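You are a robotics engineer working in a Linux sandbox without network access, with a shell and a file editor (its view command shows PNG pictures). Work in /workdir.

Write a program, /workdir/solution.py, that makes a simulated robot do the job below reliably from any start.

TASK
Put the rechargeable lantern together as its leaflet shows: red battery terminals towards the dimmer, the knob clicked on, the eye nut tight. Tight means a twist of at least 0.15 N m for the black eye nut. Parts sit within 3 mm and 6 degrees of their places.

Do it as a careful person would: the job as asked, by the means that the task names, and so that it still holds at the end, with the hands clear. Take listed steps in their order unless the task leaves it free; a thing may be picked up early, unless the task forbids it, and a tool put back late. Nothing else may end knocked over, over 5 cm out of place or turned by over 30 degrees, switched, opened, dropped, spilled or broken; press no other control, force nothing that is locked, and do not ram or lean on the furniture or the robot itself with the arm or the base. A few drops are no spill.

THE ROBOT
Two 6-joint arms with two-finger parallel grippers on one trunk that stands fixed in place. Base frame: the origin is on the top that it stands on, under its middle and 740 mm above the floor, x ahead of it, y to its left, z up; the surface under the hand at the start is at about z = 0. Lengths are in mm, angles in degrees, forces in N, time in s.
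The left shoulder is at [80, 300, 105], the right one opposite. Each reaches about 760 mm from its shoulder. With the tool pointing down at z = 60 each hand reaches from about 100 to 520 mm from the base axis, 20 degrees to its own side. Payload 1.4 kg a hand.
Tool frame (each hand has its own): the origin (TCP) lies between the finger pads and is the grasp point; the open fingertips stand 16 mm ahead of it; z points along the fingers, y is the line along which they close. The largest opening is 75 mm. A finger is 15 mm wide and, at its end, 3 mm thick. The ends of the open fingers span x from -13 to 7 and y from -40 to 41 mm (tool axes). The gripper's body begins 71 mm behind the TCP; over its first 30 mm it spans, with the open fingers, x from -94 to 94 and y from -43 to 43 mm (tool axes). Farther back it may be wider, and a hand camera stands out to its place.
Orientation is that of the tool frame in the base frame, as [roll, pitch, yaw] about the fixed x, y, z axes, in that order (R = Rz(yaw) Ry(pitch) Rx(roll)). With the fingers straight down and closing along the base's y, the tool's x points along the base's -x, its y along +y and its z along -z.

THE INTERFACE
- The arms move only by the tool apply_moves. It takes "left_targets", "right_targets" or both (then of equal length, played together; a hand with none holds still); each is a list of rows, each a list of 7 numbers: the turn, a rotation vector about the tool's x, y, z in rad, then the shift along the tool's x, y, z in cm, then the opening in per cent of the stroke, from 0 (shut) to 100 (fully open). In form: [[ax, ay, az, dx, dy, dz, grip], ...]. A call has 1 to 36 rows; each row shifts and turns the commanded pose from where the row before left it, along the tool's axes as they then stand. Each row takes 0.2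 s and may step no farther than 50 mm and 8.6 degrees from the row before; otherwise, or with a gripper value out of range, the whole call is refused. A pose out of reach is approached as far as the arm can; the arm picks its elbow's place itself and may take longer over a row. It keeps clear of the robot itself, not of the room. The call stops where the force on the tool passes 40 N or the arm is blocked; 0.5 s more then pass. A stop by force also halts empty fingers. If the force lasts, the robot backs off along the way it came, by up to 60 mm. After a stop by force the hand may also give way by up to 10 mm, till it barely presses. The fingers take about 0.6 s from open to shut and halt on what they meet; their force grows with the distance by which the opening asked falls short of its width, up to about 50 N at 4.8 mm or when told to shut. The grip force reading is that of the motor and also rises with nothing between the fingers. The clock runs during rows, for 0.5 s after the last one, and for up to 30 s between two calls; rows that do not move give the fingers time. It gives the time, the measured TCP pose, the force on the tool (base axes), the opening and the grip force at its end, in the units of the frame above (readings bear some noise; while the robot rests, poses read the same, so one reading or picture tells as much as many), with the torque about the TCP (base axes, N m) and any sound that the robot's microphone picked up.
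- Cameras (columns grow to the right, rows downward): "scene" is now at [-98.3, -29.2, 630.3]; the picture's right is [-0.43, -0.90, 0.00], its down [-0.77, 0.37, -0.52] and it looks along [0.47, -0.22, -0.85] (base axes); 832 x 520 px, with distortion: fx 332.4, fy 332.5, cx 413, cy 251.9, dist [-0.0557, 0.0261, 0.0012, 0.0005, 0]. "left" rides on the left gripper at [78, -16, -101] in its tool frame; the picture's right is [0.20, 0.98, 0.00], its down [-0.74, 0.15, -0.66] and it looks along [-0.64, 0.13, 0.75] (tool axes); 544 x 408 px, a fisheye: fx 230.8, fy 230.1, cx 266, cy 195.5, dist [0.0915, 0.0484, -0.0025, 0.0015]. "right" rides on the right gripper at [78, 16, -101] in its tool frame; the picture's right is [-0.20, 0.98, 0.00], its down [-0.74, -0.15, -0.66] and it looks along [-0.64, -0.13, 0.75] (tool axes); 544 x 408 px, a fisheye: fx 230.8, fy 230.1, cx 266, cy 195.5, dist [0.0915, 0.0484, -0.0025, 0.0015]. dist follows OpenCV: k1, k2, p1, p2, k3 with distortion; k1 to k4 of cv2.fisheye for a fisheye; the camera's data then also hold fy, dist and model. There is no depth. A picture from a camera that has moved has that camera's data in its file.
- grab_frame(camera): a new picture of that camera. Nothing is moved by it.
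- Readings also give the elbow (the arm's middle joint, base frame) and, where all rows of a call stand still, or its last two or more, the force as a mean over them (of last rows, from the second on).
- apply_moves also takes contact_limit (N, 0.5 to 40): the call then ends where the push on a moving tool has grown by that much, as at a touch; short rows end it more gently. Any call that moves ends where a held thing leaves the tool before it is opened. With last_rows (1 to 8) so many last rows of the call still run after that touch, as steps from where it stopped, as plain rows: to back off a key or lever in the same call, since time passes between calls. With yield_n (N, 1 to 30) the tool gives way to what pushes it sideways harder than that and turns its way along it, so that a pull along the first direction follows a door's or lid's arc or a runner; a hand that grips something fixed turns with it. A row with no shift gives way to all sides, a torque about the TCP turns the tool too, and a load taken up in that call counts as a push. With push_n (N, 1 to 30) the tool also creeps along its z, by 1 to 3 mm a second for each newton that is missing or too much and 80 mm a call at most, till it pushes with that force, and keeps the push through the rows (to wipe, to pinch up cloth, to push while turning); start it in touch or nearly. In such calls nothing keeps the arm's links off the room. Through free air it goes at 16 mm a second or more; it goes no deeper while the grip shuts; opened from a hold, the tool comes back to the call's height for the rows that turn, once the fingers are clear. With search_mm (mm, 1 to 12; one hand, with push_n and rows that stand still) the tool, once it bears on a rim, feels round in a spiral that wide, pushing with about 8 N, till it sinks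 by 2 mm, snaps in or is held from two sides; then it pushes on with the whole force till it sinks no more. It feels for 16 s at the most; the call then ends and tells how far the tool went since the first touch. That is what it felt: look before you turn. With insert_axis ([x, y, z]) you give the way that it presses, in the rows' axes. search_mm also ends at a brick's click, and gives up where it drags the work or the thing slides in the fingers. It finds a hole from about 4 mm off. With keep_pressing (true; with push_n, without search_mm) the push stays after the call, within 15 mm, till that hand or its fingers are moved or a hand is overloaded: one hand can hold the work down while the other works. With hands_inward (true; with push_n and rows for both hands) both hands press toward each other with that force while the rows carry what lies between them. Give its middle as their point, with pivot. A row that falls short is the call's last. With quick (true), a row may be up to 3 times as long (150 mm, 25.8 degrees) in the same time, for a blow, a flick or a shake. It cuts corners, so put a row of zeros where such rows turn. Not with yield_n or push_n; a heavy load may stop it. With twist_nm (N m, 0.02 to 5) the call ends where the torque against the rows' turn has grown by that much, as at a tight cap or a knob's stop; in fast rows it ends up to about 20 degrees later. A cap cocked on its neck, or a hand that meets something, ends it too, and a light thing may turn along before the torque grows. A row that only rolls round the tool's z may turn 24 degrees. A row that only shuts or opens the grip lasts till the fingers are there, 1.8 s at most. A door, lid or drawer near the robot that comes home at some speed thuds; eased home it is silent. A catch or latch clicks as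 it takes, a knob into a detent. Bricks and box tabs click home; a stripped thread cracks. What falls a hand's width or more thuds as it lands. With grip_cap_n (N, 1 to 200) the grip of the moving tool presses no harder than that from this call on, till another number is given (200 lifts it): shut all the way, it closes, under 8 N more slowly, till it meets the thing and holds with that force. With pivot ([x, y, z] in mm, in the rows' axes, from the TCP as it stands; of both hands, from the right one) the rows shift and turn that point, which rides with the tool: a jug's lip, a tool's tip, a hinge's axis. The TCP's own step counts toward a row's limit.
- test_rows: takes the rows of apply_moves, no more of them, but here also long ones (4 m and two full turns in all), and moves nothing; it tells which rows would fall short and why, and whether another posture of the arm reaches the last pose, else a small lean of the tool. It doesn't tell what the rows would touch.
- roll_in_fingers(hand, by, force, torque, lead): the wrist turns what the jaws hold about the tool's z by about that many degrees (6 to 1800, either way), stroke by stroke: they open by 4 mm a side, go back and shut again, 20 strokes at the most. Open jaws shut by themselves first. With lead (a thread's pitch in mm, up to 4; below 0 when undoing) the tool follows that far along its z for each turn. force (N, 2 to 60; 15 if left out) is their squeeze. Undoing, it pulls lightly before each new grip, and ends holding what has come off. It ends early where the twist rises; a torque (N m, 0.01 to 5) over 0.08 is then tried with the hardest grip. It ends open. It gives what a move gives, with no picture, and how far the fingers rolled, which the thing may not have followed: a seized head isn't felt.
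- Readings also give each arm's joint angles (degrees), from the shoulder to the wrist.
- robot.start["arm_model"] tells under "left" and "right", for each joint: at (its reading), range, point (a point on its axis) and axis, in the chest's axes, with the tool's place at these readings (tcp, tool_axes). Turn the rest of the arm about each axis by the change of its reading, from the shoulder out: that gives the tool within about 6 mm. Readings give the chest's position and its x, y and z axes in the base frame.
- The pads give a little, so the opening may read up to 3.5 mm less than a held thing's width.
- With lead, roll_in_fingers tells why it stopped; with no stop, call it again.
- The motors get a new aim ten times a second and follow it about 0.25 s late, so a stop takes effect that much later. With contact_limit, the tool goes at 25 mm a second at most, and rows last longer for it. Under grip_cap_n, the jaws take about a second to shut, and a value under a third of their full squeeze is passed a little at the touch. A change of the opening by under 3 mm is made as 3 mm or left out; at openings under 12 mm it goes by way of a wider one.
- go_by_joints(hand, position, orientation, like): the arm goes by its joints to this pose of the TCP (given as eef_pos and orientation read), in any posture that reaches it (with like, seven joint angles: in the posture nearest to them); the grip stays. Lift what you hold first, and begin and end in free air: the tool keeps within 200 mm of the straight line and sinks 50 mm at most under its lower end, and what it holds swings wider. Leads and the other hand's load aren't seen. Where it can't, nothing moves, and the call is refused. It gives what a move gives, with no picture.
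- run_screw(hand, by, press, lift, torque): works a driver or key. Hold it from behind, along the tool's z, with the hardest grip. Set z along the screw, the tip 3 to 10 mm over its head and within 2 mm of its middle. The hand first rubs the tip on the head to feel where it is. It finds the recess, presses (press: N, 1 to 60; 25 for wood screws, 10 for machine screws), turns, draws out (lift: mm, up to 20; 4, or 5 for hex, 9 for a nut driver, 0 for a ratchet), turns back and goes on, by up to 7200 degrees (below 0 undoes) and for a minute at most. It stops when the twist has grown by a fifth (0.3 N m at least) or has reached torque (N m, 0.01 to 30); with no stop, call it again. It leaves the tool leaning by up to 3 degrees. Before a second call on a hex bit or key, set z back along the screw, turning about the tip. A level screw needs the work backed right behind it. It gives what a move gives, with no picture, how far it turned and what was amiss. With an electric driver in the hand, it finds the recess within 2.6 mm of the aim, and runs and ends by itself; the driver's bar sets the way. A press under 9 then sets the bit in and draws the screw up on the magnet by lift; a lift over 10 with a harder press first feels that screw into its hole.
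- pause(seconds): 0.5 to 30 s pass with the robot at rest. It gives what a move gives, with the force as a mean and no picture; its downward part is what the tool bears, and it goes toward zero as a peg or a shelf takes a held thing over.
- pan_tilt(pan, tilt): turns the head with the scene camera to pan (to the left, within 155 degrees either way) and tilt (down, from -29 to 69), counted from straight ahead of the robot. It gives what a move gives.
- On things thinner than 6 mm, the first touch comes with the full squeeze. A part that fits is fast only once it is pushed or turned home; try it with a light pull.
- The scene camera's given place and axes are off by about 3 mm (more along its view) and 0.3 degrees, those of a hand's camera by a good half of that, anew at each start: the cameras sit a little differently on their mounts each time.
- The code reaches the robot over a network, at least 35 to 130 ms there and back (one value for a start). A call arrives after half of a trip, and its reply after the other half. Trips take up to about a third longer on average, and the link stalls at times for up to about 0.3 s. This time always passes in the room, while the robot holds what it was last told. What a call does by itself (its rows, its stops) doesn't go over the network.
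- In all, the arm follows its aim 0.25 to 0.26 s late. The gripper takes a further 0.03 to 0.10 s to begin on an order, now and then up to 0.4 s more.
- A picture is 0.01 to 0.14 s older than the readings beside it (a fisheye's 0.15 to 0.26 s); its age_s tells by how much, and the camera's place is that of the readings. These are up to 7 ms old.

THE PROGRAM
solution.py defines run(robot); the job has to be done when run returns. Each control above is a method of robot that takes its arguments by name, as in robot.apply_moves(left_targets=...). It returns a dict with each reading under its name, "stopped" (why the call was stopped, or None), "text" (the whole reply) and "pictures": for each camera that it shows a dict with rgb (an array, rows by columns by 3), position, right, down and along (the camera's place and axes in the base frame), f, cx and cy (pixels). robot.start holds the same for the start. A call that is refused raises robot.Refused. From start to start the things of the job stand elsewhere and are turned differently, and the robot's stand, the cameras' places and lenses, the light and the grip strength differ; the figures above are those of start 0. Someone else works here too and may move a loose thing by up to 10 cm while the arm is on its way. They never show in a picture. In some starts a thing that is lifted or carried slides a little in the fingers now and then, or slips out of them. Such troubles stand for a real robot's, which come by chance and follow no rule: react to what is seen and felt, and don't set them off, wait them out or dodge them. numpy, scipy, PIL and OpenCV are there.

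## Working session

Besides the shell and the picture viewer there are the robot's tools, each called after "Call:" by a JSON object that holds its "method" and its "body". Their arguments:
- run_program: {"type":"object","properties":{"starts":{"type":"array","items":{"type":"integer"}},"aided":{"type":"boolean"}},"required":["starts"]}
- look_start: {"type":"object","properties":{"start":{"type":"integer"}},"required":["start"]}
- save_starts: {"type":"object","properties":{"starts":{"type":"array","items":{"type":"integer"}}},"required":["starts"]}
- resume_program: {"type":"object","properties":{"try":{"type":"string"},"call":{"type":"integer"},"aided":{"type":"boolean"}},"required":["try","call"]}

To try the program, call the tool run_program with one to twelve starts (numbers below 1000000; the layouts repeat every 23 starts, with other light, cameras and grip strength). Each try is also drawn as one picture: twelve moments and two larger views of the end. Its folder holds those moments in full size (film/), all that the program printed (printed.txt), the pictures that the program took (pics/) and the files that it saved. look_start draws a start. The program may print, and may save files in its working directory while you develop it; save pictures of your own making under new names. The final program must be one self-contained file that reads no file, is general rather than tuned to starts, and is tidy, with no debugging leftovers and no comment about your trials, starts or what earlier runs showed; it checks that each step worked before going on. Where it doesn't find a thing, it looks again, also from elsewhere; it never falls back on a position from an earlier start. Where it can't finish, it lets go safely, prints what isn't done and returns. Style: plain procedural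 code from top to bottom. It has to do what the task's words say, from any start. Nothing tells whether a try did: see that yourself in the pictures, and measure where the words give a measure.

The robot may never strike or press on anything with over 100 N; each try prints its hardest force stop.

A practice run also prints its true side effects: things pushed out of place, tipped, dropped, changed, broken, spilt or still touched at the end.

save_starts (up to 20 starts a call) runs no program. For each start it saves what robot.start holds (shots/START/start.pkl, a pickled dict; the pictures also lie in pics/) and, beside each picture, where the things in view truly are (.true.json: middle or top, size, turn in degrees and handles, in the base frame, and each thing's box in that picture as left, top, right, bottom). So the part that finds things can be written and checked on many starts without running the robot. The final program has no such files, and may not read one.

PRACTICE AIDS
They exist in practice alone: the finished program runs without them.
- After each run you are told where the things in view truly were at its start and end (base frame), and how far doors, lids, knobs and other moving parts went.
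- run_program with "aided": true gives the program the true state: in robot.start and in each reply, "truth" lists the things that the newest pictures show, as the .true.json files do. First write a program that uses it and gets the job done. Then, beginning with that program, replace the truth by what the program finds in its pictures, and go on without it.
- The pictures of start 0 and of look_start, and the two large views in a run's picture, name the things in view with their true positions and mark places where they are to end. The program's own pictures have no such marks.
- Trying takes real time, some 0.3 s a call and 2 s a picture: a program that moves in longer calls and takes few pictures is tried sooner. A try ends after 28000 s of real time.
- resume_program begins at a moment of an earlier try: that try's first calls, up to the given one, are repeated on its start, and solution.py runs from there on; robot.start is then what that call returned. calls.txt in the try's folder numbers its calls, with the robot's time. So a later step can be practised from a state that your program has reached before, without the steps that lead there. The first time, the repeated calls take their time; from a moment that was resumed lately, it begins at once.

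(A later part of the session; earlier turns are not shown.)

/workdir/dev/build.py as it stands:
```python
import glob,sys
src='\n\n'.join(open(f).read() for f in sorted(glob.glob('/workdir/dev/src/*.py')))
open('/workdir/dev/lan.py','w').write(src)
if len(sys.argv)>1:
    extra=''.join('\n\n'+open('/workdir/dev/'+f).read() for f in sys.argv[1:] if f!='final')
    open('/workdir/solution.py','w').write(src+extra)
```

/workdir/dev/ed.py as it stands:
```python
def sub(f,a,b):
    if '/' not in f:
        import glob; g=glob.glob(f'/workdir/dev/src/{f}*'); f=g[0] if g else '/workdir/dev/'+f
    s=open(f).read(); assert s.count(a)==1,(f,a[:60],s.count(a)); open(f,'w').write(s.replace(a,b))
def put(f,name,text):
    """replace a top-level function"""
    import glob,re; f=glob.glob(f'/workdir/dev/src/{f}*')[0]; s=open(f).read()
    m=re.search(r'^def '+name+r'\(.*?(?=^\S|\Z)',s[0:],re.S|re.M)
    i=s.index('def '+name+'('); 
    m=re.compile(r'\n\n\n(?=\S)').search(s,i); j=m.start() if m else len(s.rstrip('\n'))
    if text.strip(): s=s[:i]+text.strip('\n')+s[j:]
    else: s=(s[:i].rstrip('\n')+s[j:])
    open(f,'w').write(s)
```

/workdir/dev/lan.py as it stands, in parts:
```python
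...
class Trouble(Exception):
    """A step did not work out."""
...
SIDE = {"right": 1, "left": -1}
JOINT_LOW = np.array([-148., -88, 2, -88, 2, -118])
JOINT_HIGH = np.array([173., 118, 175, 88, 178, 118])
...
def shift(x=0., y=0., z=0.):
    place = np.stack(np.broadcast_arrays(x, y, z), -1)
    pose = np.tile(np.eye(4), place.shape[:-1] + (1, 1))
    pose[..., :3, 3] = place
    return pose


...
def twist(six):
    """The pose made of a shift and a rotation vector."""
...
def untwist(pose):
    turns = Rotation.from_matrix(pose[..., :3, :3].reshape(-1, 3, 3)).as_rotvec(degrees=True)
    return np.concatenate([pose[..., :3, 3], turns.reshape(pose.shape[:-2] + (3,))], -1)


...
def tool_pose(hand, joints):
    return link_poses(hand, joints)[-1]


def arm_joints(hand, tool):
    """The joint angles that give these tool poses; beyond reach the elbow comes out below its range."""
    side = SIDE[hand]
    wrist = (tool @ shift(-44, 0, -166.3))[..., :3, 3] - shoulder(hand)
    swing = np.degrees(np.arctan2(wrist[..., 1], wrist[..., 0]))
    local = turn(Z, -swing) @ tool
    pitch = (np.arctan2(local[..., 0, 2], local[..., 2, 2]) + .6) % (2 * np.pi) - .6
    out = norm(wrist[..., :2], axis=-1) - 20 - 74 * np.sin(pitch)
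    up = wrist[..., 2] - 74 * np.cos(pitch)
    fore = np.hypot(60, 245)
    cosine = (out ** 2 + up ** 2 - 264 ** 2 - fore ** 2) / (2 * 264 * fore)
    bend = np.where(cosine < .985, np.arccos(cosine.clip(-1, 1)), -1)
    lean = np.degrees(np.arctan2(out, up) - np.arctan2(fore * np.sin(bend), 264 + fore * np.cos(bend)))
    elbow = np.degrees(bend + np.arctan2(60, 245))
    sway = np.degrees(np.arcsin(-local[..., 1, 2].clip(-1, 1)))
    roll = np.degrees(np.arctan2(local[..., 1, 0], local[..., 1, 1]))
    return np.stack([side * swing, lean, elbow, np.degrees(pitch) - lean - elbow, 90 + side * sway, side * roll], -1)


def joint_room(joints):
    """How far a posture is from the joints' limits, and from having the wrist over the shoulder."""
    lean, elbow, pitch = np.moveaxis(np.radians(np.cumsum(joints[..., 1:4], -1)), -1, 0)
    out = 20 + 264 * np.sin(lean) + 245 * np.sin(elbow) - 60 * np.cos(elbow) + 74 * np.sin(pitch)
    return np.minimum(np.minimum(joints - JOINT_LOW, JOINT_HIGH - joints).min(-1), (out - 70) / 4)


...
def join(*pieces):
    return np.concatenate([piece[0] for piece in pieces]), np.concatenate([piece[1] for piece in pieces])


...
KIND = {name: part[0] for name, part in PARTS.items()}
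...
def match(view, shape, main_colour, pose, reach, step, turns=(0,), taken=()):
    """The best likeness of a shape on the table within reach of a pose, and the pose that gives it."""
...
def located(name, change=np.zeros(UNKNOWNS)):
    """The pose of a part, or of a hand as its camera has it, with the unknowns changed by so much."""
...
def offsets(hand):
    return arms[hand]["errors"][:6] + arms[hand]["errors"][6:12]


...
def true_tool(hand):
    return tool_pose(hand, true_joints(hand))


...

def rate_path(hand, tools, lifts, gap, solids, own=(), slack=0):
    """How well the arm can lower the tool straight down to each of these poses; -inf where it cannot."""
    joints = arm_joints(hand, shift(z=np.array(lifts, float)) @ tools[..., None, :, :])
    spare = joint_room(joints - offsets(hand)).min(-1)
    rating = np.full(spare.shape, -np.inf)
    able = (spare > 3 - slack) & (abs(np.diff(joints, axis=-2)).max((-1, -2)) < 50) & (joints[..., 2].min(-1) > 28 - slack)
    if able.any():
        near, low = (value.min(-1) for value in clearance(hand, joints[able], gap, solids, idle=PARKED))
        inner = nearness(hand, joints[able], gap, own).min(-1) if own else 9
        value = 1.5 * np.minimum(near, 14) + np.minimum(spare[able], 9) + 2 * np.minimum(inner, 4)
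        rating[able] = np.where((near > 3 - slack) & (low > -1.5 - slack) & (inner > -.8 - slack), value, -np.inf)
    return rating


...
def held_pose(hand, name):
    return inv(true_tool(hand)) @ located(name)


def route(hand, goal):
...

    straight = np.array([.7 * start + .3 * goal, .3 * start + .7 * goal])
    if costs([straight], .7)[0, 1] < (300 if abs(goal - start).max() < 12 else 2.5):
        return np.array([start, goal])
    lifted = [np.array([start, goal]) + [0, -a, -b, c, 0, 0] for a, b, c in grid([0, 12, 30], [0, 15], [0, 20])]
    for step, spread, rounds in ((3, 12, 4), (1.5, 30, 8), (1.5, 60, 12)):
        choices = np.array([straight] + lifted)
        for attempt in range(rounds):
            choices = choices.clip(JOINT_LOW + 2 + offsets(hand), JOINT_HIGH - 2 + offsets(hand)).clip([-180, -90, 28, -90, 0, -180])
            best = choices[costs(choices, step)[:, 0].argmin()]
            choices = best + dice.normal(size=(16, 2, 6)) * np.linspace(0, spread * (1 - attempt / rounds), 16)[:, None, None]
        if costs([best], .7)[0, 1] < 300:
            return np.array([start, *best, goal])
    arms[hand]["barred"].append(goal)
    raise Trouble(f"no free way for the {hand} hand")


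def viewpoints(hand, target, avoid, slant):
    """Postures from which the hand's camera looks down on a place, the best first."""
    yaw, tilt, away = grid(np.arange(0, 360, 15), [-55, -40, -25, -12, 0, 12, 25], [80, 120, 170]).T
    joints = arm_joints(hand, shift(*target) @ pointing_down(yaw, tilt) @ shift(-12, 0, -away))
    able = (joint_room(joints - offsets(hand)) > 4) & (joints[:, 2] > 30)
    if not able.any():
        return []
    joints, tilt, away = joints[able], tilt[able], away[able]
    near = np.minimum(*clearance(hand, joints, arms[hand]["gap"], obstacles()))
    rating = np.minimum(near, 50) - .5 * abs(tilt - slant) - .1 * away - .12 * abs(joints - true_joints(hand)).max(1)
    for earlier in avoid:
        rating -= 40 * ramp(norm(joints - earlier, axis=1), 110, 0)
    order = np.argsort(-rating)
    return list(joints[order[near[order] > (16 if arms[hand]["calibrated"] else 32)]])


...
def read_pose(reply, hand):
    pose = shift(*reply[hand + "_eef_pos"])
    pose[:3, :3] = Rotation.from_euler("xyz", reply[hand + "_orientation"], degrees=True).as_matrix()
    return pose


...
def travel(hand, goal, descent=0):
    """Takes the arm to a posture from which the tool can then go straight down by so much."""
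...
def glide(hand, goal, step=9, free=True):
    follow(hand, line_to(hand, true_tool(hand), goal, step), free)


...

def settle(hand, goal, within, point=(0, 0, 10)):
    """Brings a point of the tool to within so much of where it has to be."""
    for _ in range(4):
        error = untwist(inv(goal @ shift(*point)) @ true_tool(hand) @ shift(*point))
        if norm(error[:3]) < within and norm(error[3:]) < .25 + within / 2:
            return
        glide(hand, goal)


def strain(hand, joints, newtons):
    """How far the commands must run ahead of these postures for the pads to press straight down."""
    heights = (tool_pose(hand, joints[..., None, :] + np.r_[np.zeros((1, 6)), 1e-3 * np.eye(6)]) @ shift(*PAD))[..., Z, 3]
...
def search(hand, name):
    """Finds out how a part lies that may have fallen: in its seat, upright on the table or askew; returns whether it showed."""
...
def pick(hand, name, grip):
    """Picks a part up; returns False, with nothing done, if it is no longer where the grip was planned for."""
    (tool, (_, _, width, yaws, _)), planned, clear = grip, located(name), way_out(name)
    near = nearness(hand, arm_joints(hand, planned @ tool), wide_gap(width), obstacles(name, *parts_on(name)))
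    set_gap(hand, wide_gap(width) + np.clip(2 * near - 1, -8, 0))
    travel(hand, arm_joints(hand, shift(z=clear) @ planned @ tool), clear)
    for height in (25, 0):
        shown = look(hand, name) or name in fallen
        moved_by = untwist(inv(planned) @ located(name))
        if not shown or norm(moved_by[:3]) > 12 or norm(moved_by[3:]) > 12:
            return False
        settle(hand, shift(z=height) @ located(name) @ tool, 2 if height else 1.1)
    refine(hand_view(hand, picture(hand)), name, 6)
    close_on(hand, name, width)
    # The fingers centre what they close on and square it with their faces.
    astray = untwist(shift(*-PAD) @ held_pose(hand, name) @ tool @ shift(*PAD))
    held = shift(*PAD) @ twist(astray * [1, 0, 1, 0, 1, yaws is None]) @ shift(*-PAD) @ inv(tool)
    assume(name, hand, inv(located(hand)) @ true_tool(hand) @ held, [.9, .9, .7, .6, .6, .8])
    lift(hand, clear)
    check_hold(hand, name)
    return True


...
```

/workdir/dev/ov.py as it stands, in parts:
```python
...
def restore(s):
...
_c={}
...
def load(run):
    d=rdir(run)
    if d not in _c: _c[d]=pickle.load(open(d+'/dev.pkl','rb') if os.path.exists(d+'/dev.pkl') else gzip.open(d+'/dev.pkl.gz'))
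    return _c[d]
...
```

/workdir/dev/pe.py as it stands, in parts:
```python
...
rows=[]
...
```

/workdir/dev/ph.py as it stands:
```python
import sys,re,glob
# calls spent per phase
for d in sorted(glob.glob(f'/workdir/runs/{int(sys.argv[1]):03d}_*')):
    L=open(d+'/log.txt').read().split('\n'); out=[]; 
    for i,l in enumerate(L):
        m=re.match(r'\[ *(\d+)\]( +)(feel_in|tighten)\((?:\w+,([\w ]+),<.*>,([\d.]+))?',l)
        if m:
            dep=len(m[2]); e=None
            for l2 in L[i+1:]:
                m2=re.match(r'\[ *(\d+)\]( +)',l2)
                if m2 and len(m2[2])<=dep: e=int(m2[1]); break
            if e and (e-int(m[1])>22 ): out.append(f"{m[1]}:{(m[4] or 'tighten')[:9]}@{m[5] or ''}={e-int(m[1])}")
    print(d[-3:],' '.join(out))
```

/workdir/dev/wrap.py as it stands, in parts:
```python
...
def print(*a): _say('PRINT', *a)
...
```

```bash
cd /workdir/dev && cp -r src src_024 && cat > e1.py <<'EOF'
from ed import *
# 4
sub('10','JOINT_LOW = np.array([-148., -88, 2, -88, 2, -118])','JOINT_LOW = np.array([-148., -88, 24, -88, 2, -118])')
sub('10','''    cosine = (out ** 2 + up ** 2 - 264 ** 2 - fore ** 2) / (2 * 264 * fore)
    bend = np.where(cosine < .985, np.arccos(cosine.clip(-1, 1)), -1)
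''','''    bend = np.arccos(np.clip((out ** 2 + up ** 2 - 264 ** 2 - fore ** 2) / (2 * 264 * fore), -1, 1))
''')
sub('60',' & (joints[..., 2].min(-1) > 28 - slack)','')
sub('60','able = (joint_room(joints - offsets(hand)) > 4) & (joints[:, 2] > 30)','able = joint_room(joints - offsets(hand)) > 4')
sub('60','.clip([-180, -90, 28, -90, 0, -180])','')
# 1
sub('60','''def rate_path(hand, tools, lifts, gap, solids, own=(), slack=0):
    """How well the arm can lower the tool straight down to each of these poses; -inf where it cannot."""
    joints = arm_joints(hand, shift(z=np.array(lifts, float)) @ tools[..., None, :, :])
''','''def raised(tools, heights):
    """These poses of the tool so much higher up; for the first bit it moves along the faces of its fingers."""
    heights, across = np.asarray(heights, float), tools[..., :3, Y]
    aside = -np.minimum(heights, 25) * across[..., Z] / (1 - across[..., Z] ** 2).clip(.4)
    return shift(aside * across[..., X], aside * across[..., Y], heights) @ tools


def rate_path(hand, tools, lifts, gap, solids, own=(), slack=0):
    """How well the arm can lower the tool to each of these poses; -inf where it cannot."""
    joints = arm_joints(hand, raised(tools[..., None, :, :], lifts))
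''')
sub('85','travel(hand, arm_joints(hand, shift(z=clear) @ planned @ tool), clear)','travel(hand, arm_joints(hand, raised(planned @ tool, clear)), clear)')
sub('85','settle(hand, shift(z=height) @ located(name) @ tool, 2 if height else 1.1)','settle(hand, raised(located(name) @ tool, height), 2 if height else 1.1)')
put('70','settle','''
def settle(hand, goal, within, point=(0, 0, 10)):
    """Brings a point of the tool to within so much of where it has to be."""
    for moves in range(4):
        error = untwist(inv(goal @ shift(*point)) @ true_tool(hand) @ shift(*point))
        if norm(error[:3]) < within and norm(error[3:]) < .25 + within / 2:
            return
        if moves > 1 and norm(error[:3]) > 8:
            raise Trouble(f"something is in the {hand} hand's way")
        glide(hand, goal)
''')
EOF
python3 e1.py && python3 build.py && grep -h "settle" /workdir/runs/02[24]_*/log.txt | python3 -c "
import sys,re,numpy as np
e=[]
for l in sys.stdin:
    m=re.search(r'err \[(.*?)\]',l)
    if m: e.append(np.linalg.norm([float(x) for x in m[1].split()]))
e=np.array(e); print(len(e),np.percentile(e,[50,90,97,99,100]).round(1),np.sort(e)[-12:].round(1))
"; python3 ph.py 22; python3 ph.py 24; ls /workdir/runs | tail -30
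```

```text
991 [ 0.9  1.8  2.7  3.7 22.9] [ 3.6  3.6  3.8  4.3  4.4  4.4  4.4  4.4  4.9  5.1  5.5 22.9]
100 95:first bat@10=75 174:first bat@10=76 255:first bat@10=76 506:deck@13=80 627:deck@13=81 748:deck@13=81 872:deck@13=81 996:deck@13=80 1124:deck@13=81 1248:deck@13=60 1352:deck@13=60 1455:deck@13=46
101 
102 
103 315:knob@9=33 395:reflector@11=75 474:reflector@11=76 557:reflector@11=80 994:tighten@=256
104 
105 91:first bat@10=75 171:first bat@10=76 254:first bat@10=77
106 342:dimmer@10=75
107 217:first bat@10=75 300:first bat@10=75 383:first bat@10=75 498:first bat@10=75 581:first bat@10=75 662:first bat@10=95 798:first bat@10=75 877:first bat@10=75 959:first bat@10=76 1078:first bat@10=75 1158:first bat@10=76 1240:first bat@10=75 1355:first bat@10=76 1435:first bat@10=66
108 96:first bat@10=76 179:first bat@10=44 331:dimmer@10=75 412:dimmer@10=75 590:deck@113=75 672:deck@113=40 1027:tighten@=253
111 277:second ba@10=76 361:second ba@10=76 442:second ba@10=63 976:tighten@=263
112 260:dimmer@10=41 486:reflector@11=41 730:tighten@=267
t47 118:second ba@10=35 632:tighten@=245
103 932:dimmer@10=78
108 342:dimmer@10=86 436:dimmer@10=86 1043:reflector@14=56
111 309:second ba@10=75 388:second ba@10=75 471:second ba@10=76
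t47 290:second ba@10=23
017_start23
018_start23
019_start23
020_start47
020_start48
020_start50
020_start56
020_start65
020_start66
021_start23
022_start100
022_start101
022_start102
022_start103
022_start104
022_start105
022_start106
022_start107
022_start108
022_start111
022_start112
022_start47
023_start104
023_start108
023_start112
023_start47
024_start103
024_start108
024_start111
024_start47
```

```bash
cd /workdir/dev && time python3 pe.py 22 && time python3 pe.py 24
```

```text
100 batt(0.4,0.4,-1.1) batt(-0.7,-0.1,-1.6) dimm(-1.8,-0.9,-4.4) deck(-0.1,0.6,-1.7) deck(0.4,0.1,-1.8) deck(0.2,-0.4,-2.3) deck(1.2,-1.3,-2.6) deck(1.4,-1.2,-2.4) deck(1.9,-0.1,-2.7) deck(1.7,-1.2,-1.5) deck(1.8,-1.1,-3.2)
101 batt(0.0,0.1,0.7) batt(0.6,-0.0,-0.9) dimm(-0.7,-0.7,-0.8)
102 batt(-0.7,0.3,-0.3)
103 batt(0.4,-0.1,-1.2) batt(-1.0,-0.7,-0.6) dimm(-0.3,0.2,-0.6) deck(1.0,-0.8,-1.1) knob(0.1,-2.3,-2.4) refl(0.2,-1.1,3.0) refl(1.2,-1.1,2.4) colu(0.9,0.8,0.6) glob(-0.4,0.6,0.2) hood(-0.7,1.0,1.4)
104 batt(-0.6,-0.0,0.6)
105 batt(-0.7,0.2,-1.4) batt(0.7,0.2,-2.0)
106 batt(0.6,0.2,0.3) batt(0.7,-0.5,-1.6) dimm(-1.6,-0.0,-0.9) deck(1.7,-0.4,0.8) knob(-1.4,-0.2,-0.5) refl(0.5,-1.3,2.3) colu(-1.2,-0.1,-0.3) glob(-2.5,0.3,-0.9) hood(-0.9,-0.8,1.7)
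107
108 batt(-0.2,0.2,-1.3) batt(-0.1,-0.0,-0.2) dimm(-0.8,-1.1,0.0) dimm(0.3,0.3,-0.5) deck(-1.9,-1.9,2.4) knob(1.0,-0.4,-0.8) refl(1.4,0.2,2.2) colu(1.3,-1.2,1.2) glob(-0.2,-0.6,-0.1) hood(1.0,-1.3,2.4)
111 batt(-0.9,-0.3,5.9) batt(1.0,2.5,5.0) dimm(-2.2,0.0,-1.9) deck(-1.1,0.2,1.4) knob(-1.4,1.6,0.6) refl(-0.0,-0.4,2.4) colu(1.0,0.5,1.1) glob(-1.4,-1.3,-0.8) hood(-0.6,-0.7,0.9)
112 batt(-0.5,-0.2,-1.1) batt(-0.4,-0.1,-1.5) dimm(-2.6,0.6,-1.2) deck(0.8,-1.4,-0.2) knob(-1.1,-0.1,-2.2) refl(-0.4,-1.1,1.4) colu(1.0,0.5,0.6) glob(-1.2,0.2,-0.1) hood(-2.0,-1.9,0.7)
t47 batt(-0.3,-0.2,-1.6) batt(-0.5,0.9,-0.3) dimm(-2.4,-0.7,-1.2) deck(0.1,-0.4,-1.3) knob(-1.3,-0.3,-3.2) refl(0.5,-0.7,0.9) colu(-7.6,-0.6,-5.6) glob(-0.5,0.2,-0.2) hood(-0.5,0.2,1.3)
battery 20 [-0.1  0.1 -0.2] [0.6 0.6 2. ]
dimmer 9 [-1.3 -0.3 -1.3] [1.  0.5 1.2]
deck 15 [ 0.7 -0.7 -1.3] [1.1 0.7 1.6]
knob 6 [-0.7 -0.3 -1.4] [0.9 1.1 1.3]
reflector 7 [ 0.5 -0.8  2.1] [0.6 0.5 0.6]
column 6 [-0.7 -0.  -0.4] [3.2 0.7 2.4]
globe 6 [-1.  -0.1 -0.3] [0.8 0.6 0.4]
hood 6 [-0.6 -0.6  1.4] [0.9 1.  0.6]
103 batt(1.0,-1.1,-0.0) batt(0.3,0.8,0.4) dimm(-0.6,1.6,0.0) deck(1.6,0.2,-0.6) knob(-2.8,-0.1,-2.5) refl(0.4,-1.4,1.4) colu(1.5,0.4,1.1) glob(-0.4,0.0,0.2) hood(-0.1,-0.6,0.8)
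108 batt(0.2,-0.1,-0.1) batt(-0.7,0.6,-1.1) dimm(-0.3,-0.7,-0.2) deck(1.1,-0.8,2.3) knob(0.2,-0.6,-2.1) refl(-0.2,0.1,1.9) colu(2.3,0.6,0.3) glob(0.3,-0.3,0.0) hood(0.9,0.4,1.6)
111 batt(-0.6,0.8,-0.5) batt(-1.8,-1.1,1.0) batt(0.2,-2.6,-1.0) dimm(-1.3,0.6,-1.5) deck(0.4,1.5,1.7) knob(-0.6,0.3,-1.3) refl(0.2,-1.7,2.3) colu(0.9,0.5,1.0) glob(-0.9,-0.9,0.1) hood(-0.6,-1.6,1.6)
t47 batt(0.2,0.4,-0.9) batt(0.6,1.0,-0.9) dimm(-2.0,-0.3,1.1) deck(-0.2,0.5,-0.5) knob(-1.7,-0.7,-2.2) refl(-0.2,-0.7,1.8) colu(1.9,0.6,-0.1) glob(0.5,-1.0,-0.2) hood(0.4,-2.1,0.9)
battery 9 [-0.1 -0.1 -0.3] [0.8 1.1 0.7]
dimmer 4 [-1.1  0.3 -0.1] [0.7 0.9 0.9]
deck 4 [0.7 0.3 0.7] [0.7 0.8 1.3]
knob 4 [-1.2 -0.3 -2. ] [1.1 0.4 0.4]
reflector 4 [ 0.1 -0.9  1.9] [0.3 0.7 0.3]
column 4 [1.6 0.5 0.6] [0.5 0.1 0.5]
globe 4 [-0.1 -0.5  0. ] [0.5 0.4 0.1]
hood 4 [ 0.1 -1.   1.2] [0.6 0.9 0.4]
real	0m26.862s
user	0m51.355s
sys	0m0.280s

real	0m16.591s
user	0m31.026s
sys	0m0.207s
```

```bash
cd /workdir/dev && ./lg 24_108 320 345 | tail -12; python3 rel.py 24_108 340 400 $(grep -h "feel_in(.*dimmer" /workdir/runs/024_start108/log.txt | head -1 | sed -E 's/.*feel_in\((\w+),.*/\1/') dimmer 1 | cut -c1-130
```

```text
[ 333] check_hold(right,dimmer) -> right q0.90 s4 d[-0.2 -0.3 0.34 -0.58 0.08 0.04] held [17.65 -0.1 28.57] mid [381. -85.83 80. ] yaw 22 tilt 0.9 TRUE [382.0, -80.0, 81.
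[ 334] refine(right,first battery) -> True q0.80 s1 d[-0.04 0.01 0.05 -0.02 -0.02 0.02] [26.06 2.74 3.24] tilt [-0.2 0.05]
[ 334] refine(right,second battery) -> True q0.86 s3 d[ 0.05 -0.07 -0.07 -0.07 0.06 -0.07] [-26.07 2.64 3.09] tilt [0.31 0.1 ]
[ 336] -> 0.0 
[ 336] line_up(right,dimmer,0.0)
[ 337] settle(right,<382.0,-89.6,52.0,-69>,2,[18, 0, 29]) err [ 0.02 1.29 -0.17] [-0.29 -0.06 0.02]
[ 338] check_hold(right,dimmer) -> right q0.72 s1 d[ 0.07 0.23 0.06 -0.28 0.08 -0.05] held [17.47 -0.16 28.64] mid [380. -83.27 45.68] yaw 22 tilt 0.8 TRUE [380.0, -77.0,
[ 338] refine(right,base) -> True q0.84 s4 <365.8,-49.5,-0.0,22>
[ 342] settle(right,<381.9,-90.0,49.9,-69>,0.8,[18, 0, 29]) err [ 0.13 -0.17 -0.06] [ 0. -0.09 0.24]
[ 342] -> <381.9,-90.0,36.9,-69> 
[ 342] push_in(right,dimmer,<381.9,-90.0,36.9,-69>)
[ 342] feel_in(right,dimmer,<381.9,-90.0,36.9,-69>,10,0.5,1)
340 d [-2.1 -0.2] foot 10.0 yaw 0 tilt 1 base [364, -42] 23 hand [-1.7 -1.  45.7] F [ 3 -1 -1]
341 d [-2.1 -0.2] foot 11.0 yaw 0 tilt 1 base [364, -42] 23 hand [-1.8 -2.3 47.4] F [-1  1 -1]
342 d [-0.8  0.3] foot 13.0 yaw 0 tilt 1 base [364, -42] 23 hand [-0.1 -2.4 48.6] F [-1  1 -2]
343 d [ 0.1 -0.1] foot 11.0 yaw 0 tilt 0 base [364, -42] 23 hand [ 1.1 -1.7 46.6] F [0 0 0]
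344 d [ 1.1 -0.5] foot 11.0 yaw 0 tilt 0 base [364, -42] 23 hand [ 1.6 -2.5 46.2] F [0 0 1]
345 d [-3.   0.2] foot 11.0 yaw 0 tilt 1 base [364, -42] 23 hand [-2.8 -0.9 47.2] F [-1  1 -1]
346 d [-0.8  0.3] foot 11.0 yaw 1 tilt 0 base [364, -42] 23 hand [ 0.3 -2.3 46.3] F [1 0 1]
347 d [-1.2 -0.6] foot 15.0 yaw -1 tilt 0 base [364, -42] 23 hand [-0.4 -2.9 50.6] F [ 6 -1  0]
348 d [ 0.1 -0.1] foot 10.0 yaw -1 tilt 0 base [364, -42] 23 hand [ 0.5 -2.5 45.4] F [0 0 1]
349 d [-3.   0.2] foot 11.0 yaw -1 tilt 1 base [364, -42] 23 hand [-3.1 -1.5 47.2] F [ 0  0 -2]
350 d [ 0.1 -0.1] foot 11.0 yaw -1 tilt 0 base [364, -42] 23 hand [ 0.9 -1.2 46.6] F [0 0 0]
351 d [-3.   0.2] foot 16.0 yaw 2 tilt 0 base [364, -42] 23 hand [-2.2 -2.8 51.1] F [-3  1 -1]
352 d [-1.2 -0.6] foot 12.0 yaw 2 tilt 0 base [364, -42] 23 hand [-1.1 -1.1 47.3] F [1 0 2]
353 d [-0.8  0.3] foot 14.0 yaw 0 tilt 0 base [364, -42] 23 hand [ 0.1 -3.1 50. ] F [4 0 1]
354 d [ 1.1 -0.5] foot 11.0 yaw 0 tilt 0 base [364, -42] 23 hand [ 1.2 -3.  46.1] F [1 0 0]
355 d [-1.2 -0.6] foot 16.0 yaw -3 tilt 0 base [364, -42] 23 hand [-0.7 -1.3 52.5] F [ 3 -1  0]
356 d [ 0.1 -0.1] foot 13.0 yaw -2 tilt 1 base [364, -42] 23 hand [ 0.3 -2.  48.6] F [-1 -1  1]
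357 d [-2.1 -0.2] foot 17.0 yaw 2 tilt 0 base [364, -42] 23 hand [-1.5 -3.5 51.9] F [-4  2 -1]
358 d [-1.2 -0.6] foot 12.0 yaw 2 tilt 1 base [364, -42] 23 hand [-0.1 -3.5 47.4] F [0 0 1]
359 d [-1.2 -0.6] foot 15.0 yaw 1 tilt 0 base [364, -42] 23 hand [-0.9 -1.7 50.5] F [-3  0 -1]
360 d [ 2.  -0.9] foot 13.0 yaw 1 tilt 1 base [364, -42] 23 hand [ 2.1 -2.9 48.5] F [ 0 -1  0]
361 d [-2.5 -1.1] foot 17.0 yaw -3 tilt 0 base [364, -42] 23 hand [-2.6 -2.3 52.6] F [ 4 -1  0]
362 d [-2.5 -1.1] foot 12.0 yaw -3 tilt 0 base [364, -42] 23 hand [-1.7 -2.6 47.4] F [0 0 1]
363 d [-1.6 -1.5] foot 17.0 yaw 0 tilt 0 base [364, -42] 23 hand [-0.9 -4.4 52.1] F [-3  1 -1]
364 d [ 0.7 -1.4] foot 12.0 yaw 0 tilt 1 base [364, -42] 23 hand [ 1.2 -3.8 47.5] F [0 0 1]
365 d [-0.6 -1.9] foot 17.0 yaw 2 tilt 1 base [364, -42] 23 hand [-0.3 -2.1 52.6] F [-4  0 -1]
366 d [ 0.7 -1.4] foot 14.0 yaw 2 tilt 1 base [364, -42] 23 hand [ 1.4 -2.  48.7] F [1 0 0]
367 d [-1.6 -1.5] foot 17.0 yaw -2 tilt 0 base [364, -42] 23 hand [-1.4 -4.  53.4] F [ 2 -1  0]
368 d [-1.6 -1.5] foot 12.0 yaw -3 tilt 1 base [364, -42] 23 hand [-1.1 -3.2 47.5] F [0 0 1]
369 d [-0.6 -1.9] foot 17.0 yaw -2 tilt 0 base [364, -42] 23 hand [ 0.2 -3.5 52. ] F [-5  0 -2]
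370 d [ 1.6 -1.8] foot 12.0 yaw -2 tilt 0 base [364, -42] 23 hand [ 1.8 -3.2 47.6] F [0 0 1]
371 d [-1.6 -1.5] foot 17.0 yaw 3 tilt 1 base [364, -42] 23 hand [-1.5 -1.9 52.5] F [-4  1 -1]
372 d [ 0.7 -1.4] foot 13.0 yaw 3 tilt 1 base [364, -42] 23 hand [ 0.7 -1.9 48.2] F [ 2 -1  1]
373 d [-0.6 -1.9] foot 17.0 yaw -1 tilt 1 base [364, -42] 23 hand [-0.1 -4.9 53.4] F [4 0 0]
374 d [-0.6 -1.9] foot 11.0 yaw -1 tilt 1 base [364, -42] 23 hand [-0.3 -3.8 46.3] F [1 0 1]
375 d [-2.  -2.4] foot 10.0 yaw -1 tilt 0 base [364, -42] 23 hand [-1.3 -4.6 45.7] F [1 0 0]
376 d [-0.6 -1.9] foot 10.0 yaw -1 tilt 1 base [364, -42] 23 hand [ 0.5 -4.6 45.4] F [2 0 1]
377 d [ 0.7 -1.4] foot 18.0 yaw -4 tilt 0 base [364, -42] 23 hand [ 1.  -2.6 53.5] F [ 3 -1  0]
378 d [ 1.6 -1.8] foot 12.0 yaw -4 tilt 1 base [364, -42] 23 hand [ 1.3 -2.5 47.9] F [ 0 -1  1]
379 d [-2.5 -1.1] foot 18.0 yaw 3 tilt 1 base [364, -42] 23 hand [-2.2 -2.6 53. ] F [-3  1 -1]
380 d [-1.6 -1.5] foot 13.0 yaw 3 tilt 1 base [364, -42] 23 hand [-0.9 -3.  48.1] F [-1  0  1]
381 d [-1.6 -1.5] foot 14.0 yaw 1 tilt 1 base [364, -42] 23 hand [-0.8 -4.3 49.2] F [-2  0  0]
382 d [ 2.5 -2.2] foot 12.0 yaw 1 tilt 1 base [364, -42] 23 hand [ 2.9 -3.1 47.6] F [1 0 2]
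383 d [-0.3 -1. ] foot 18.0 yaw -5 tilt 1 base [364, -42] 23 hand [-0.3 -1.9 54. ] F [ 3 -1  0]
384 d [ 0.7 -1.4] foot 13.0 yaw -5 tilt 1 base [364, -42] 23 hand [ 1.  -1.7 48.2] F [ 0 -1  1]
385 d [-2.5 -1.1] foot 18.0 yaw 1 tilt 1 base [364, -42] 23 hand [-2.3 -4.1 53.5] F [-4  2 -1]
386 d [-1.6 -1.5] foot 13.0 yaw 1 tilt 1 base [364, -42] 23 hand [-0.7 -4.7 47.9] F [0 0 2]
387 d [ 0.3 -2.3] foot 18.0 yaw 3 tilt 1 base [364, -42] 23 hand [ 0.6 -2.7 52.8] F [-4  0 -1]
388 d [ 2.5 -2.2] foot 13.0 yaw 3 tilt 1 base [364, -42] 23 hand [ 2.9 -2.8 47.9] F [0 0 1]
389 d [-2.  -2.4] foot 18.0 yaw -4 tilt 1 base [364, -42] 23 hand [-2.  -2.4 53.6] F [ 3 -1  0]
390 d [-1.6 -1.5] foot 12.0 yaw -4 tilt 1 base [364, -42] 23 hand [-1.7 -2.3 47.5] F [-1 -1  1]
391 d [-2.  -2.4] foot 18.0 yaw -2 tilt 1 base [364, -42] 23 hand [-0.6 -5.  53. ] F [-3  1 -1]
392 d [ 0.3 -2.3] foot 12.0 yaw -2 tilt 1 base [364, -42] 23 hand [ 1.3 -5.2 47.2] F [0 0 1]
393 d [ 1.6 -1.8] foot 18.0 yaw 4 tilt 1 base [364, -42] 23 hand [ 1.1 -2.2 53.7] F [-4  0 -2]
394 d [ 1.6 -1.8] foot 10.0 yaw 4 tilt 1 base [364, -42] 23 hand [ 2.3 -2.1 45.2] F [ 0 -1  1]
395 d [ 1.6 -1.8] foot 10.0 yaw 4 tilt 1 base [364, -42] 23 hand [ 1.6 -1.9 45.3] F [-1  0  0]
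396 d [ 2.9 -1.3] foot 10.0 yaw 4 tilt 1 base [364, -42] 23 hand [ 2.9 -1.9 45.1] F [-1  0  1]
397 d [-2.5 -1.1] foot 17.0 yaw -2 tilt 0 base [364, -42] 23 hand [-2.1 -3.7 52.9] F [ 3 -1  0]
398 d [-3.8 -1.7] foot 10.0 yaw -2 tilt 0 base [364, -42] 23 hand [-3.  -2.7 45.3] F [1 1 2]
399 d [-3.8 -1.7] foot 10.0 yaw -2 tilt 0 base [364, -42] 23 hand [-2.7 -3.9 45.1] F [-1  0  2]
400 d [-3.8 -1.7] foot 10.0 yaw -2 tilt 0 base [364, -42] 23 hand [-2.6 -2.9 45.2] F [0 0 2]
```

```bash
cd /workdir/dev && cat > bl.py <<'EOF'
from ov import *
import re, ov
KN=dict(base='lantern base', battery='battery', dimmer='switch', deck='deck', knob='knob', reflector='reflector', column='column', globe='globe', hood='hood', nut='eye nut')
CZ=dict(battery=17.3,dimmer=27,deck=17.6,knob=7.5,reflector=6.5,column=32,globe=42,hood=13.5,nut=15)
seqs=[]
for d in sorted(sum([glob.glob(f'/workdir/runs/{int(a):03d}_*') for a in sys.argv[1:]],[])):
    if not os.path.exists(d+'/dev.pkl.gz'): continue
    Ls=open(d+'/log.txt').read().split('\n'); calls=load(d)['calls']; by={c[0]:c for c in calls}
    for i,l in enumerate(Ls):
        m=re.match(r'\[ *(\d+)\]( +)feel_in\((\w+),([\w ]+),',l)
        if not m: continue
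        e=None
        for l2 in Ls[i+1:]:
            m2=re.match(r'\[ *(\d+)\]( +)',l2)
            if m2 and len(m2[2])<=len(m[2]): e=int(m2[1]); break
        n,h,name=int(m[1]),m[3],m[4]
        if not e or e-n<30: continue
        g=max(c[0] for c in calls if c[1]=='grab_frame' and c[0]<=n)
        restore(by[g][3]['state']); held=held_pose(h,name)@shift(z=CZ[KIND[name]]); off=offsets(h).copy(); rows=[]
        for k in range(n-8,e+1):
            c=by[k][3]; t=c.get('truth')
            if h+'_eef_pos' not in c: continue
            P=[x for x in t or [] if KN[KIND[name]] in x['name']]
            q=min(P,key=lambda x:norm(np.array(x['centre'])-c[h+'_eef_pos']),default=None)
            rows.append([k,*arm_joints(h,read_pose(c,h)),*(q['centre'] if q else [np.nan]*3),q['yaw'] if q else np.nan,*c[h+'_ft_force'],*c[h+'_torque']])
        seqs.append(dict(run=d[-12:],n=n,hand=h,name=name,held=held,off=off,rows=np.array(rows)))
    ov._c.clear()
pickle.dump(seqs,open('/workdir/tmp/seqs.pkl','wb')); print(len(seqs))
EOF
python3 bl.py 20 22 23 24; cat > bl2.py <<'EOF'
from ov import *
from scipy.optimize import minimize
seqs=pickle.load(open('/workdir/tmp/seqs.pkl','rb'))
def playop(q,b):
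    out=q.copy()
    for i in range(1,len(q)): out[i]=np.clip(out[i-1],q[i]-b,q[i]+b)
    return out
def resid(s,b):
    r=s['rows']; q=playop(r[:,1:7],abs(b)); T=tool_pose(s['hand'],q+s['off'])@s['held']
    e=(r[:,7:10]-T[:,:3,3])[8:]; a=np.radians(SIDE[s['hand']]*q[:,0].mean())
    e=np.c_[e[:,0]*np.cos(a)+e[:,1]*np.sin(a),e[:,1]*np.cos(a)-e[:,0]*np.sin(a),e[:,2],((r[:,10]-np.degrees(np.arctan2(T[:,1,0],T[:,0,0]))+45)%90-45)[8:]]
    e=e[np.isfinite(e).all(1)]
    if len(e)<20: return np.zeros((0,4))
    from scipy.ndimage import uniform_filter1d
    return (e-uniform_filter1d(e,21,axis=0)).clip(-2.5,2.5)
import itertools
for run,g in itertools.groupby(seqs,lambda s:s['run']+s['hand']):
    g=list(g)
    f=lambda b: np.concatenate([resid(s,b) for s in g])
    b=np.zeros(6); e0=f(b)
    if not len(e0): continue
    for it in range(2):
        for j in range(6):
            c=[]
            vals=np.arange(0,.62,.04)
            for v in vals: b[j]=v; c.append((f(b)**2).mean())
            b[j]=vals[np.argmin(c)]
    print(run,len(e0),'q',g[0]['rows'][10,1:7].round(),'rms0',e0.std(0).round(2),'b',b.round(2),'rms',f(b).std(0).round(2))
EOF
python3 bl2.py
```

```text
53
022_start100right 875 q [-27.  15. 108.  68.  81.  35.] rms0 [0.38 0.48 0.31 0.31] b [0.12 0.   0.   0.   0.04 0.  ] rms [0.34 0.32 0.3  0.29]
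022_start103right 259 q [  9.   1. 118.  53.  77. 107.] rms0 [0.34 0.89 0.57 0.3 ] b [0.2  0.08 0.04 0.   0.   0.12] rms [0.33 0.31 0.36 0.29]
022_start105right 226 q [ 20.  15. 107.  59.  80.  67.] rms0 [0.53 0.82 0.51 0.33] b [0.16 0.04 0.   0.08 0.   0.04] rms [0.36 0.35 0.4  0.28]
022_start106left 73 q [ 57.  25.  94.  48.  46. -79.] rms0 [0.53 0.95 0.53 0.29] b [0.16 0.08 0.   0.04 0.04 0.  ] rms [0.52 0.3  0.39 0.29]
022_start107right 1057 q [ 80.  22. 109.  52. 125. -82.] rms0 [0.53 0.78 0.32 0.31] b [0.16 0.   0.   0.08 0.   0.08] rms [0.36 0.35 0.32 0.28]
022_start108right 268 q [25. 30. 89. 57. 71. 92.] rms0 [0.54 0.98 0.45 0.32] b [0.16 0.04 0.   0.08 0.   0.  ] rms [0.4  0.36 0.34 0.29]
022_start108left 113 q [ 30.  30.  70.  73.  49. 100.] rms0 [0.48 1.   0.22 0.22] b [0.16 0.04 0.04 0.   0.   0.08] rms [0.31 0.33 0.22 0.22]
022_start111right 213 q [ 28. -14. 140.  34.  44. -60.] rms0 [0.37 0.58 0.38 0.28] b [0.12 0.04 0.   0.   0.   0.  ] rms [0.34 0.35 0.34 0.27]
022_start112right 76 q [-36. -26. 146.  25.  87.  -5.] rms0 [0.38 0.69 0.32 0.37] b [0.16 0.04 0.   0.   0.04 0.  ] rms [0.32 0.35 0.3  0.35]
/022_start47right 34 q [ 63.  13. 121.  51. 125. -76.] rms0 [0.57 0.59 0.45 0.3 ] b [0.12 0.04 0.   0.08 0.   0.08] rms [0.36 0.34 0.42 0.27]
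024_start103right 76 q [ 22. -13. 138.  16.  82.  -9.] rms0 [0.43 0.73 0.52 0.28] b [0.12 0.04 0.04 0.   0.   0.04] rms [0.31 0.38 0.4  0.27]
024_start108right 225 q [ 23.  25.  93.  60.  48. -89.] rms0 [0.42 0.93 0.43 0.33] b [0.16 0.04 0.   0.04 0.   0.  ] rms [0.38 0.31 0.37 0.29]
024_start111right 226 q [ 75. -14. 142.  35. 137.  69.] rms0 [0.37 0.65 0.37 0.32] b [0.12 0.04 0.04 0.04 0.   0.  ] rms [0.31 0.39 0.32 0.29]
```

```bash
cd /workdir/dev && cat > cm.py <<'EOF'
from ov import *
np.set_printoptions(precision=2,suppress=True,linewidth=200)
def series(r,h,a,b):
    cmd=None; prev=None
    for n,k,kw,c in load(r)['calls']:
        if 'state' in c: cmd=c['state']['arms'][h]['command'].copy(); lead=c['state']['arms'][h]['lead']
        if h+'_eef_pos' not in c: continue
        q=arm_joints(h,read_pose(c,h))
        if cmd is not None and h+'_targets' in kw:
            for row in kw[h+'_targets']: cmd=cmd@twist(np.r_[np.array(row[3:6])*10,np.degrees(row[:3])])
            if a<=n<=b: yield n,len(kw[h+'_targets']),q,q-prev,arm_joints(h,cmd)-q,lead,c
        prev=q
if __name__=='__main__':
    for i,(n,rows,q,dq,e,lead,c) in enumerate(series(sys.argv[1],sys.argv[4],int(sys.argv[2]),int(sys.argv[3]))):
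        if not i: print(lead,q)
        print(n,rows,'dq',' '.join(f'{x:5.2f}' for x in dq),'| cmd-q',' '.join(f'{x:5.2f}' for x in e))
EOF
python3 cm.py 24_108 335 372 right
```

```text
[[ 0.06 -0.65 -0.65  0.06 -0.76  0.03]
 [ 0.43  0.24 -0.07  0.41 -0.14  0.46]] [ 22.99  24.3   87.38  67.17  48.21 -88.94]
336 5 dq -0.17  0.58  0.79 -0.74 -0.90  0.07 | cmd-q  0.12  0.12 -0.15  0.51 -0.90 -0.32
337 6 dq  0.21  1.55  4.50 -5.57 -0.21 -0.39 | cmd-q  0.29 -0.24  0.35 -0.01 -0.81 -0.25
339 2 dq -0.29 -0.05  0.81 -0.77 -0.10 -0.43 | cmd-q  0.09 -1.16  0.58 -0.05 -0.82 -0.08
340 2 dq  0.23 -0.09  0.60 -0.22  0.00  0.12 | cmd-q  0.17 -1.37  0.22  0.12 -0.82  0.46
341 2 dq -0.20 -0.14 -0.19  0.38 -0.00  0.04 | cmd-q -0.03 -1.45 -0.35  0.21 -0.82  0.47
342 2 dq -0.05 -0.02 -0.21 -0.17 -0.10  0.16 | cmd-q  0.02 -1.51 -0.27 -0.11 -0.72  0.31
343 2 dq  0.14  0.05  0.37 -0.82  0.10 -0.07 | cmd-q  0.17 -0.45  0.33  0.12 -0.18 -0.15
344 3 dq -0.13 -0.03  0.15 -0.27 -0.00  0.01 | cmd-q  0.02 -0.27  0.55 -0.13 -0.17 -0.15
345 2 dq  0.25 -0.02 -0.22  1.45 -0.00 -0.70 | cmd-q  0.12 -0.31 -0.97  0.83 -0.17 -0.61
346 3 dq -0.22  0.02  0.19 -0.86 -0.02 -0.47 | cmd-q  0.06  0.02  0.27  0.04 -0.15 -0.14
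347 2 dq -0.07 -0.72  0.03 -0.07  0.03  2.01 | cmd-q -0.01 -1.58  0.67 -0.49 -0.19  0.61
348 4 dq  0.02 -0.08  1.39 -2.09 -0.09  0.40 | cmd-q -0.03 -0.09  0.19  0.31 -0.76  0.21
349 2 dq  0.14 -0.05 -0.37  1.36 -0.01 -0.08 | cmd-q  0.29 -1.49 -0.79  0.33 -0.09  0.66
350 3 dq  0.06  0.10  0.02 -1.16  0.02  0.45 | cmd-q  0.22 -0.18  0.63 -0.19 -0.12  0.20
351 3 dq -0.22  0.89 -2.41  4.52  0.06 -4.03 | cmd-q  0.00 -0.22 -0.20  0.17 -0.16 -0.33
352 5 dq  0.25  0.23  0.55 -1.10 -0.02 -0.20 | cmd-q  0.02 -0.08  0.70 -0.44 -0.15 -0.13
353 3 dq -0.29 -0.49  0.07 -0.64  0.02  2.34 | cmd-q -0.11 -1.68  0.65 -0.47 -0.17  0.65
354 4 dq  0.02 -0.01  0.93 -1.53  0.00  0.34 | cmd-q -0.11 -0.26  0.67 -0.29 -0.85  0.31
355 3 dq  0.21 -1.83  1.24 -1.37 -0.11  3.04 | cmd-q  0.22 -1.30  0.60 -0.30 -0.74  0.41
356 5 dq -0.11  0.23  0.59 -0.99  0.00 -0.19 | cmd-q  0.05 -0.10  0.97 -0.68 -0.07  0.06
357 4 dq -0.22  1.83 -3.50  5.73 -0.00 -5.71 | cmd-q -0.07 -0.22 -0.08  0.06 -0.07  0.00
358 5 dq  0.00  0.17  0.82 -1.48 -0.02  0.18 | cmd-q -0.07  0.00  0.59 -0.22 -0.08  0.35
359 2 dq  0.27 -0.10 -0.59  0.75  0.02  0.68 | cmd-q  0.16 -0.16 -0.53  0.32 -0.10  0.50
360 4 dq -0.18  0.17  0.24 -1.04 -0.02  0.08 | cmd-q  0.08  0.06  0.75 -0.40 -0.10  0.42
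361 4 dq  0.09 -3.04  3.49 -3.77  0.06  5.70 | cmd-q  0.31 -1.28  0.54 -0.37 -0.07  0.55
362 5 dq -0.03  0.25  0.88 -1.46  0.02  0.27 | cmd-q  0.34 -0.08  0.65 -0.34 -0.11  0.26
363 3 dq -0.29  2.05 -4.14  5.75 -0.05 -5.12 | cmd-q  0.04 -0.20 -0.18  0.03 -0.12 -0.08
364 5 dq  0.10  0.25  0.72 -1.51 -0.02 -0.09 | cmd-q  0.22 -0.05  0.62 -0.27 -0.12  0.01
365 3 dq  0.25  0.53 -1.98  3.13  0.00 -2.27 | cmd-q  0.42  0.19 -0.71  0.75 -0.07 -0.39
366 5 dq  0.03  0.13  0.70 -1.31  0.06 -0.17 | cmd-q  0.38  0.45  0.14  0.25 -0.15 -0.22
367 4 dq -0.32 -2.81  3.05 -3.68 -0.06  6.22 | cmd-q  0.09 -1.45  0.81 -0.53 -0.07  0.87
368 5 dq  0.12  0.03  1.36 -2.00  0.03  0.57 | cmd-q  0.22 -0.02  0.48 -0.01 -0.12  0.29
369 2 dq -0.01  0.96 -2.50  2.91  0.04 -1.15 | cmd-q  0.29 -0.20 -0.29  0.26 -0.16 -0.35
370 5 dq  0.05  0.35  0.54 -1.16  0.00 -0.15 | cmd-q  0.23 -0.12  0.73 -0.44 -0.16 -0.20
371 4 dq  0.12  1.80 -3.77  6.49 -0.14 -6.72 | cmd-q  0.42 -0.16 -0.27  0.19  0.02  0.00
372 5 dq  0.02  0.15  0.76 -1.56  0.05  0.07 | cmd-q  0.40  0.09  0.56 -0.12 -0.04  0.46
```

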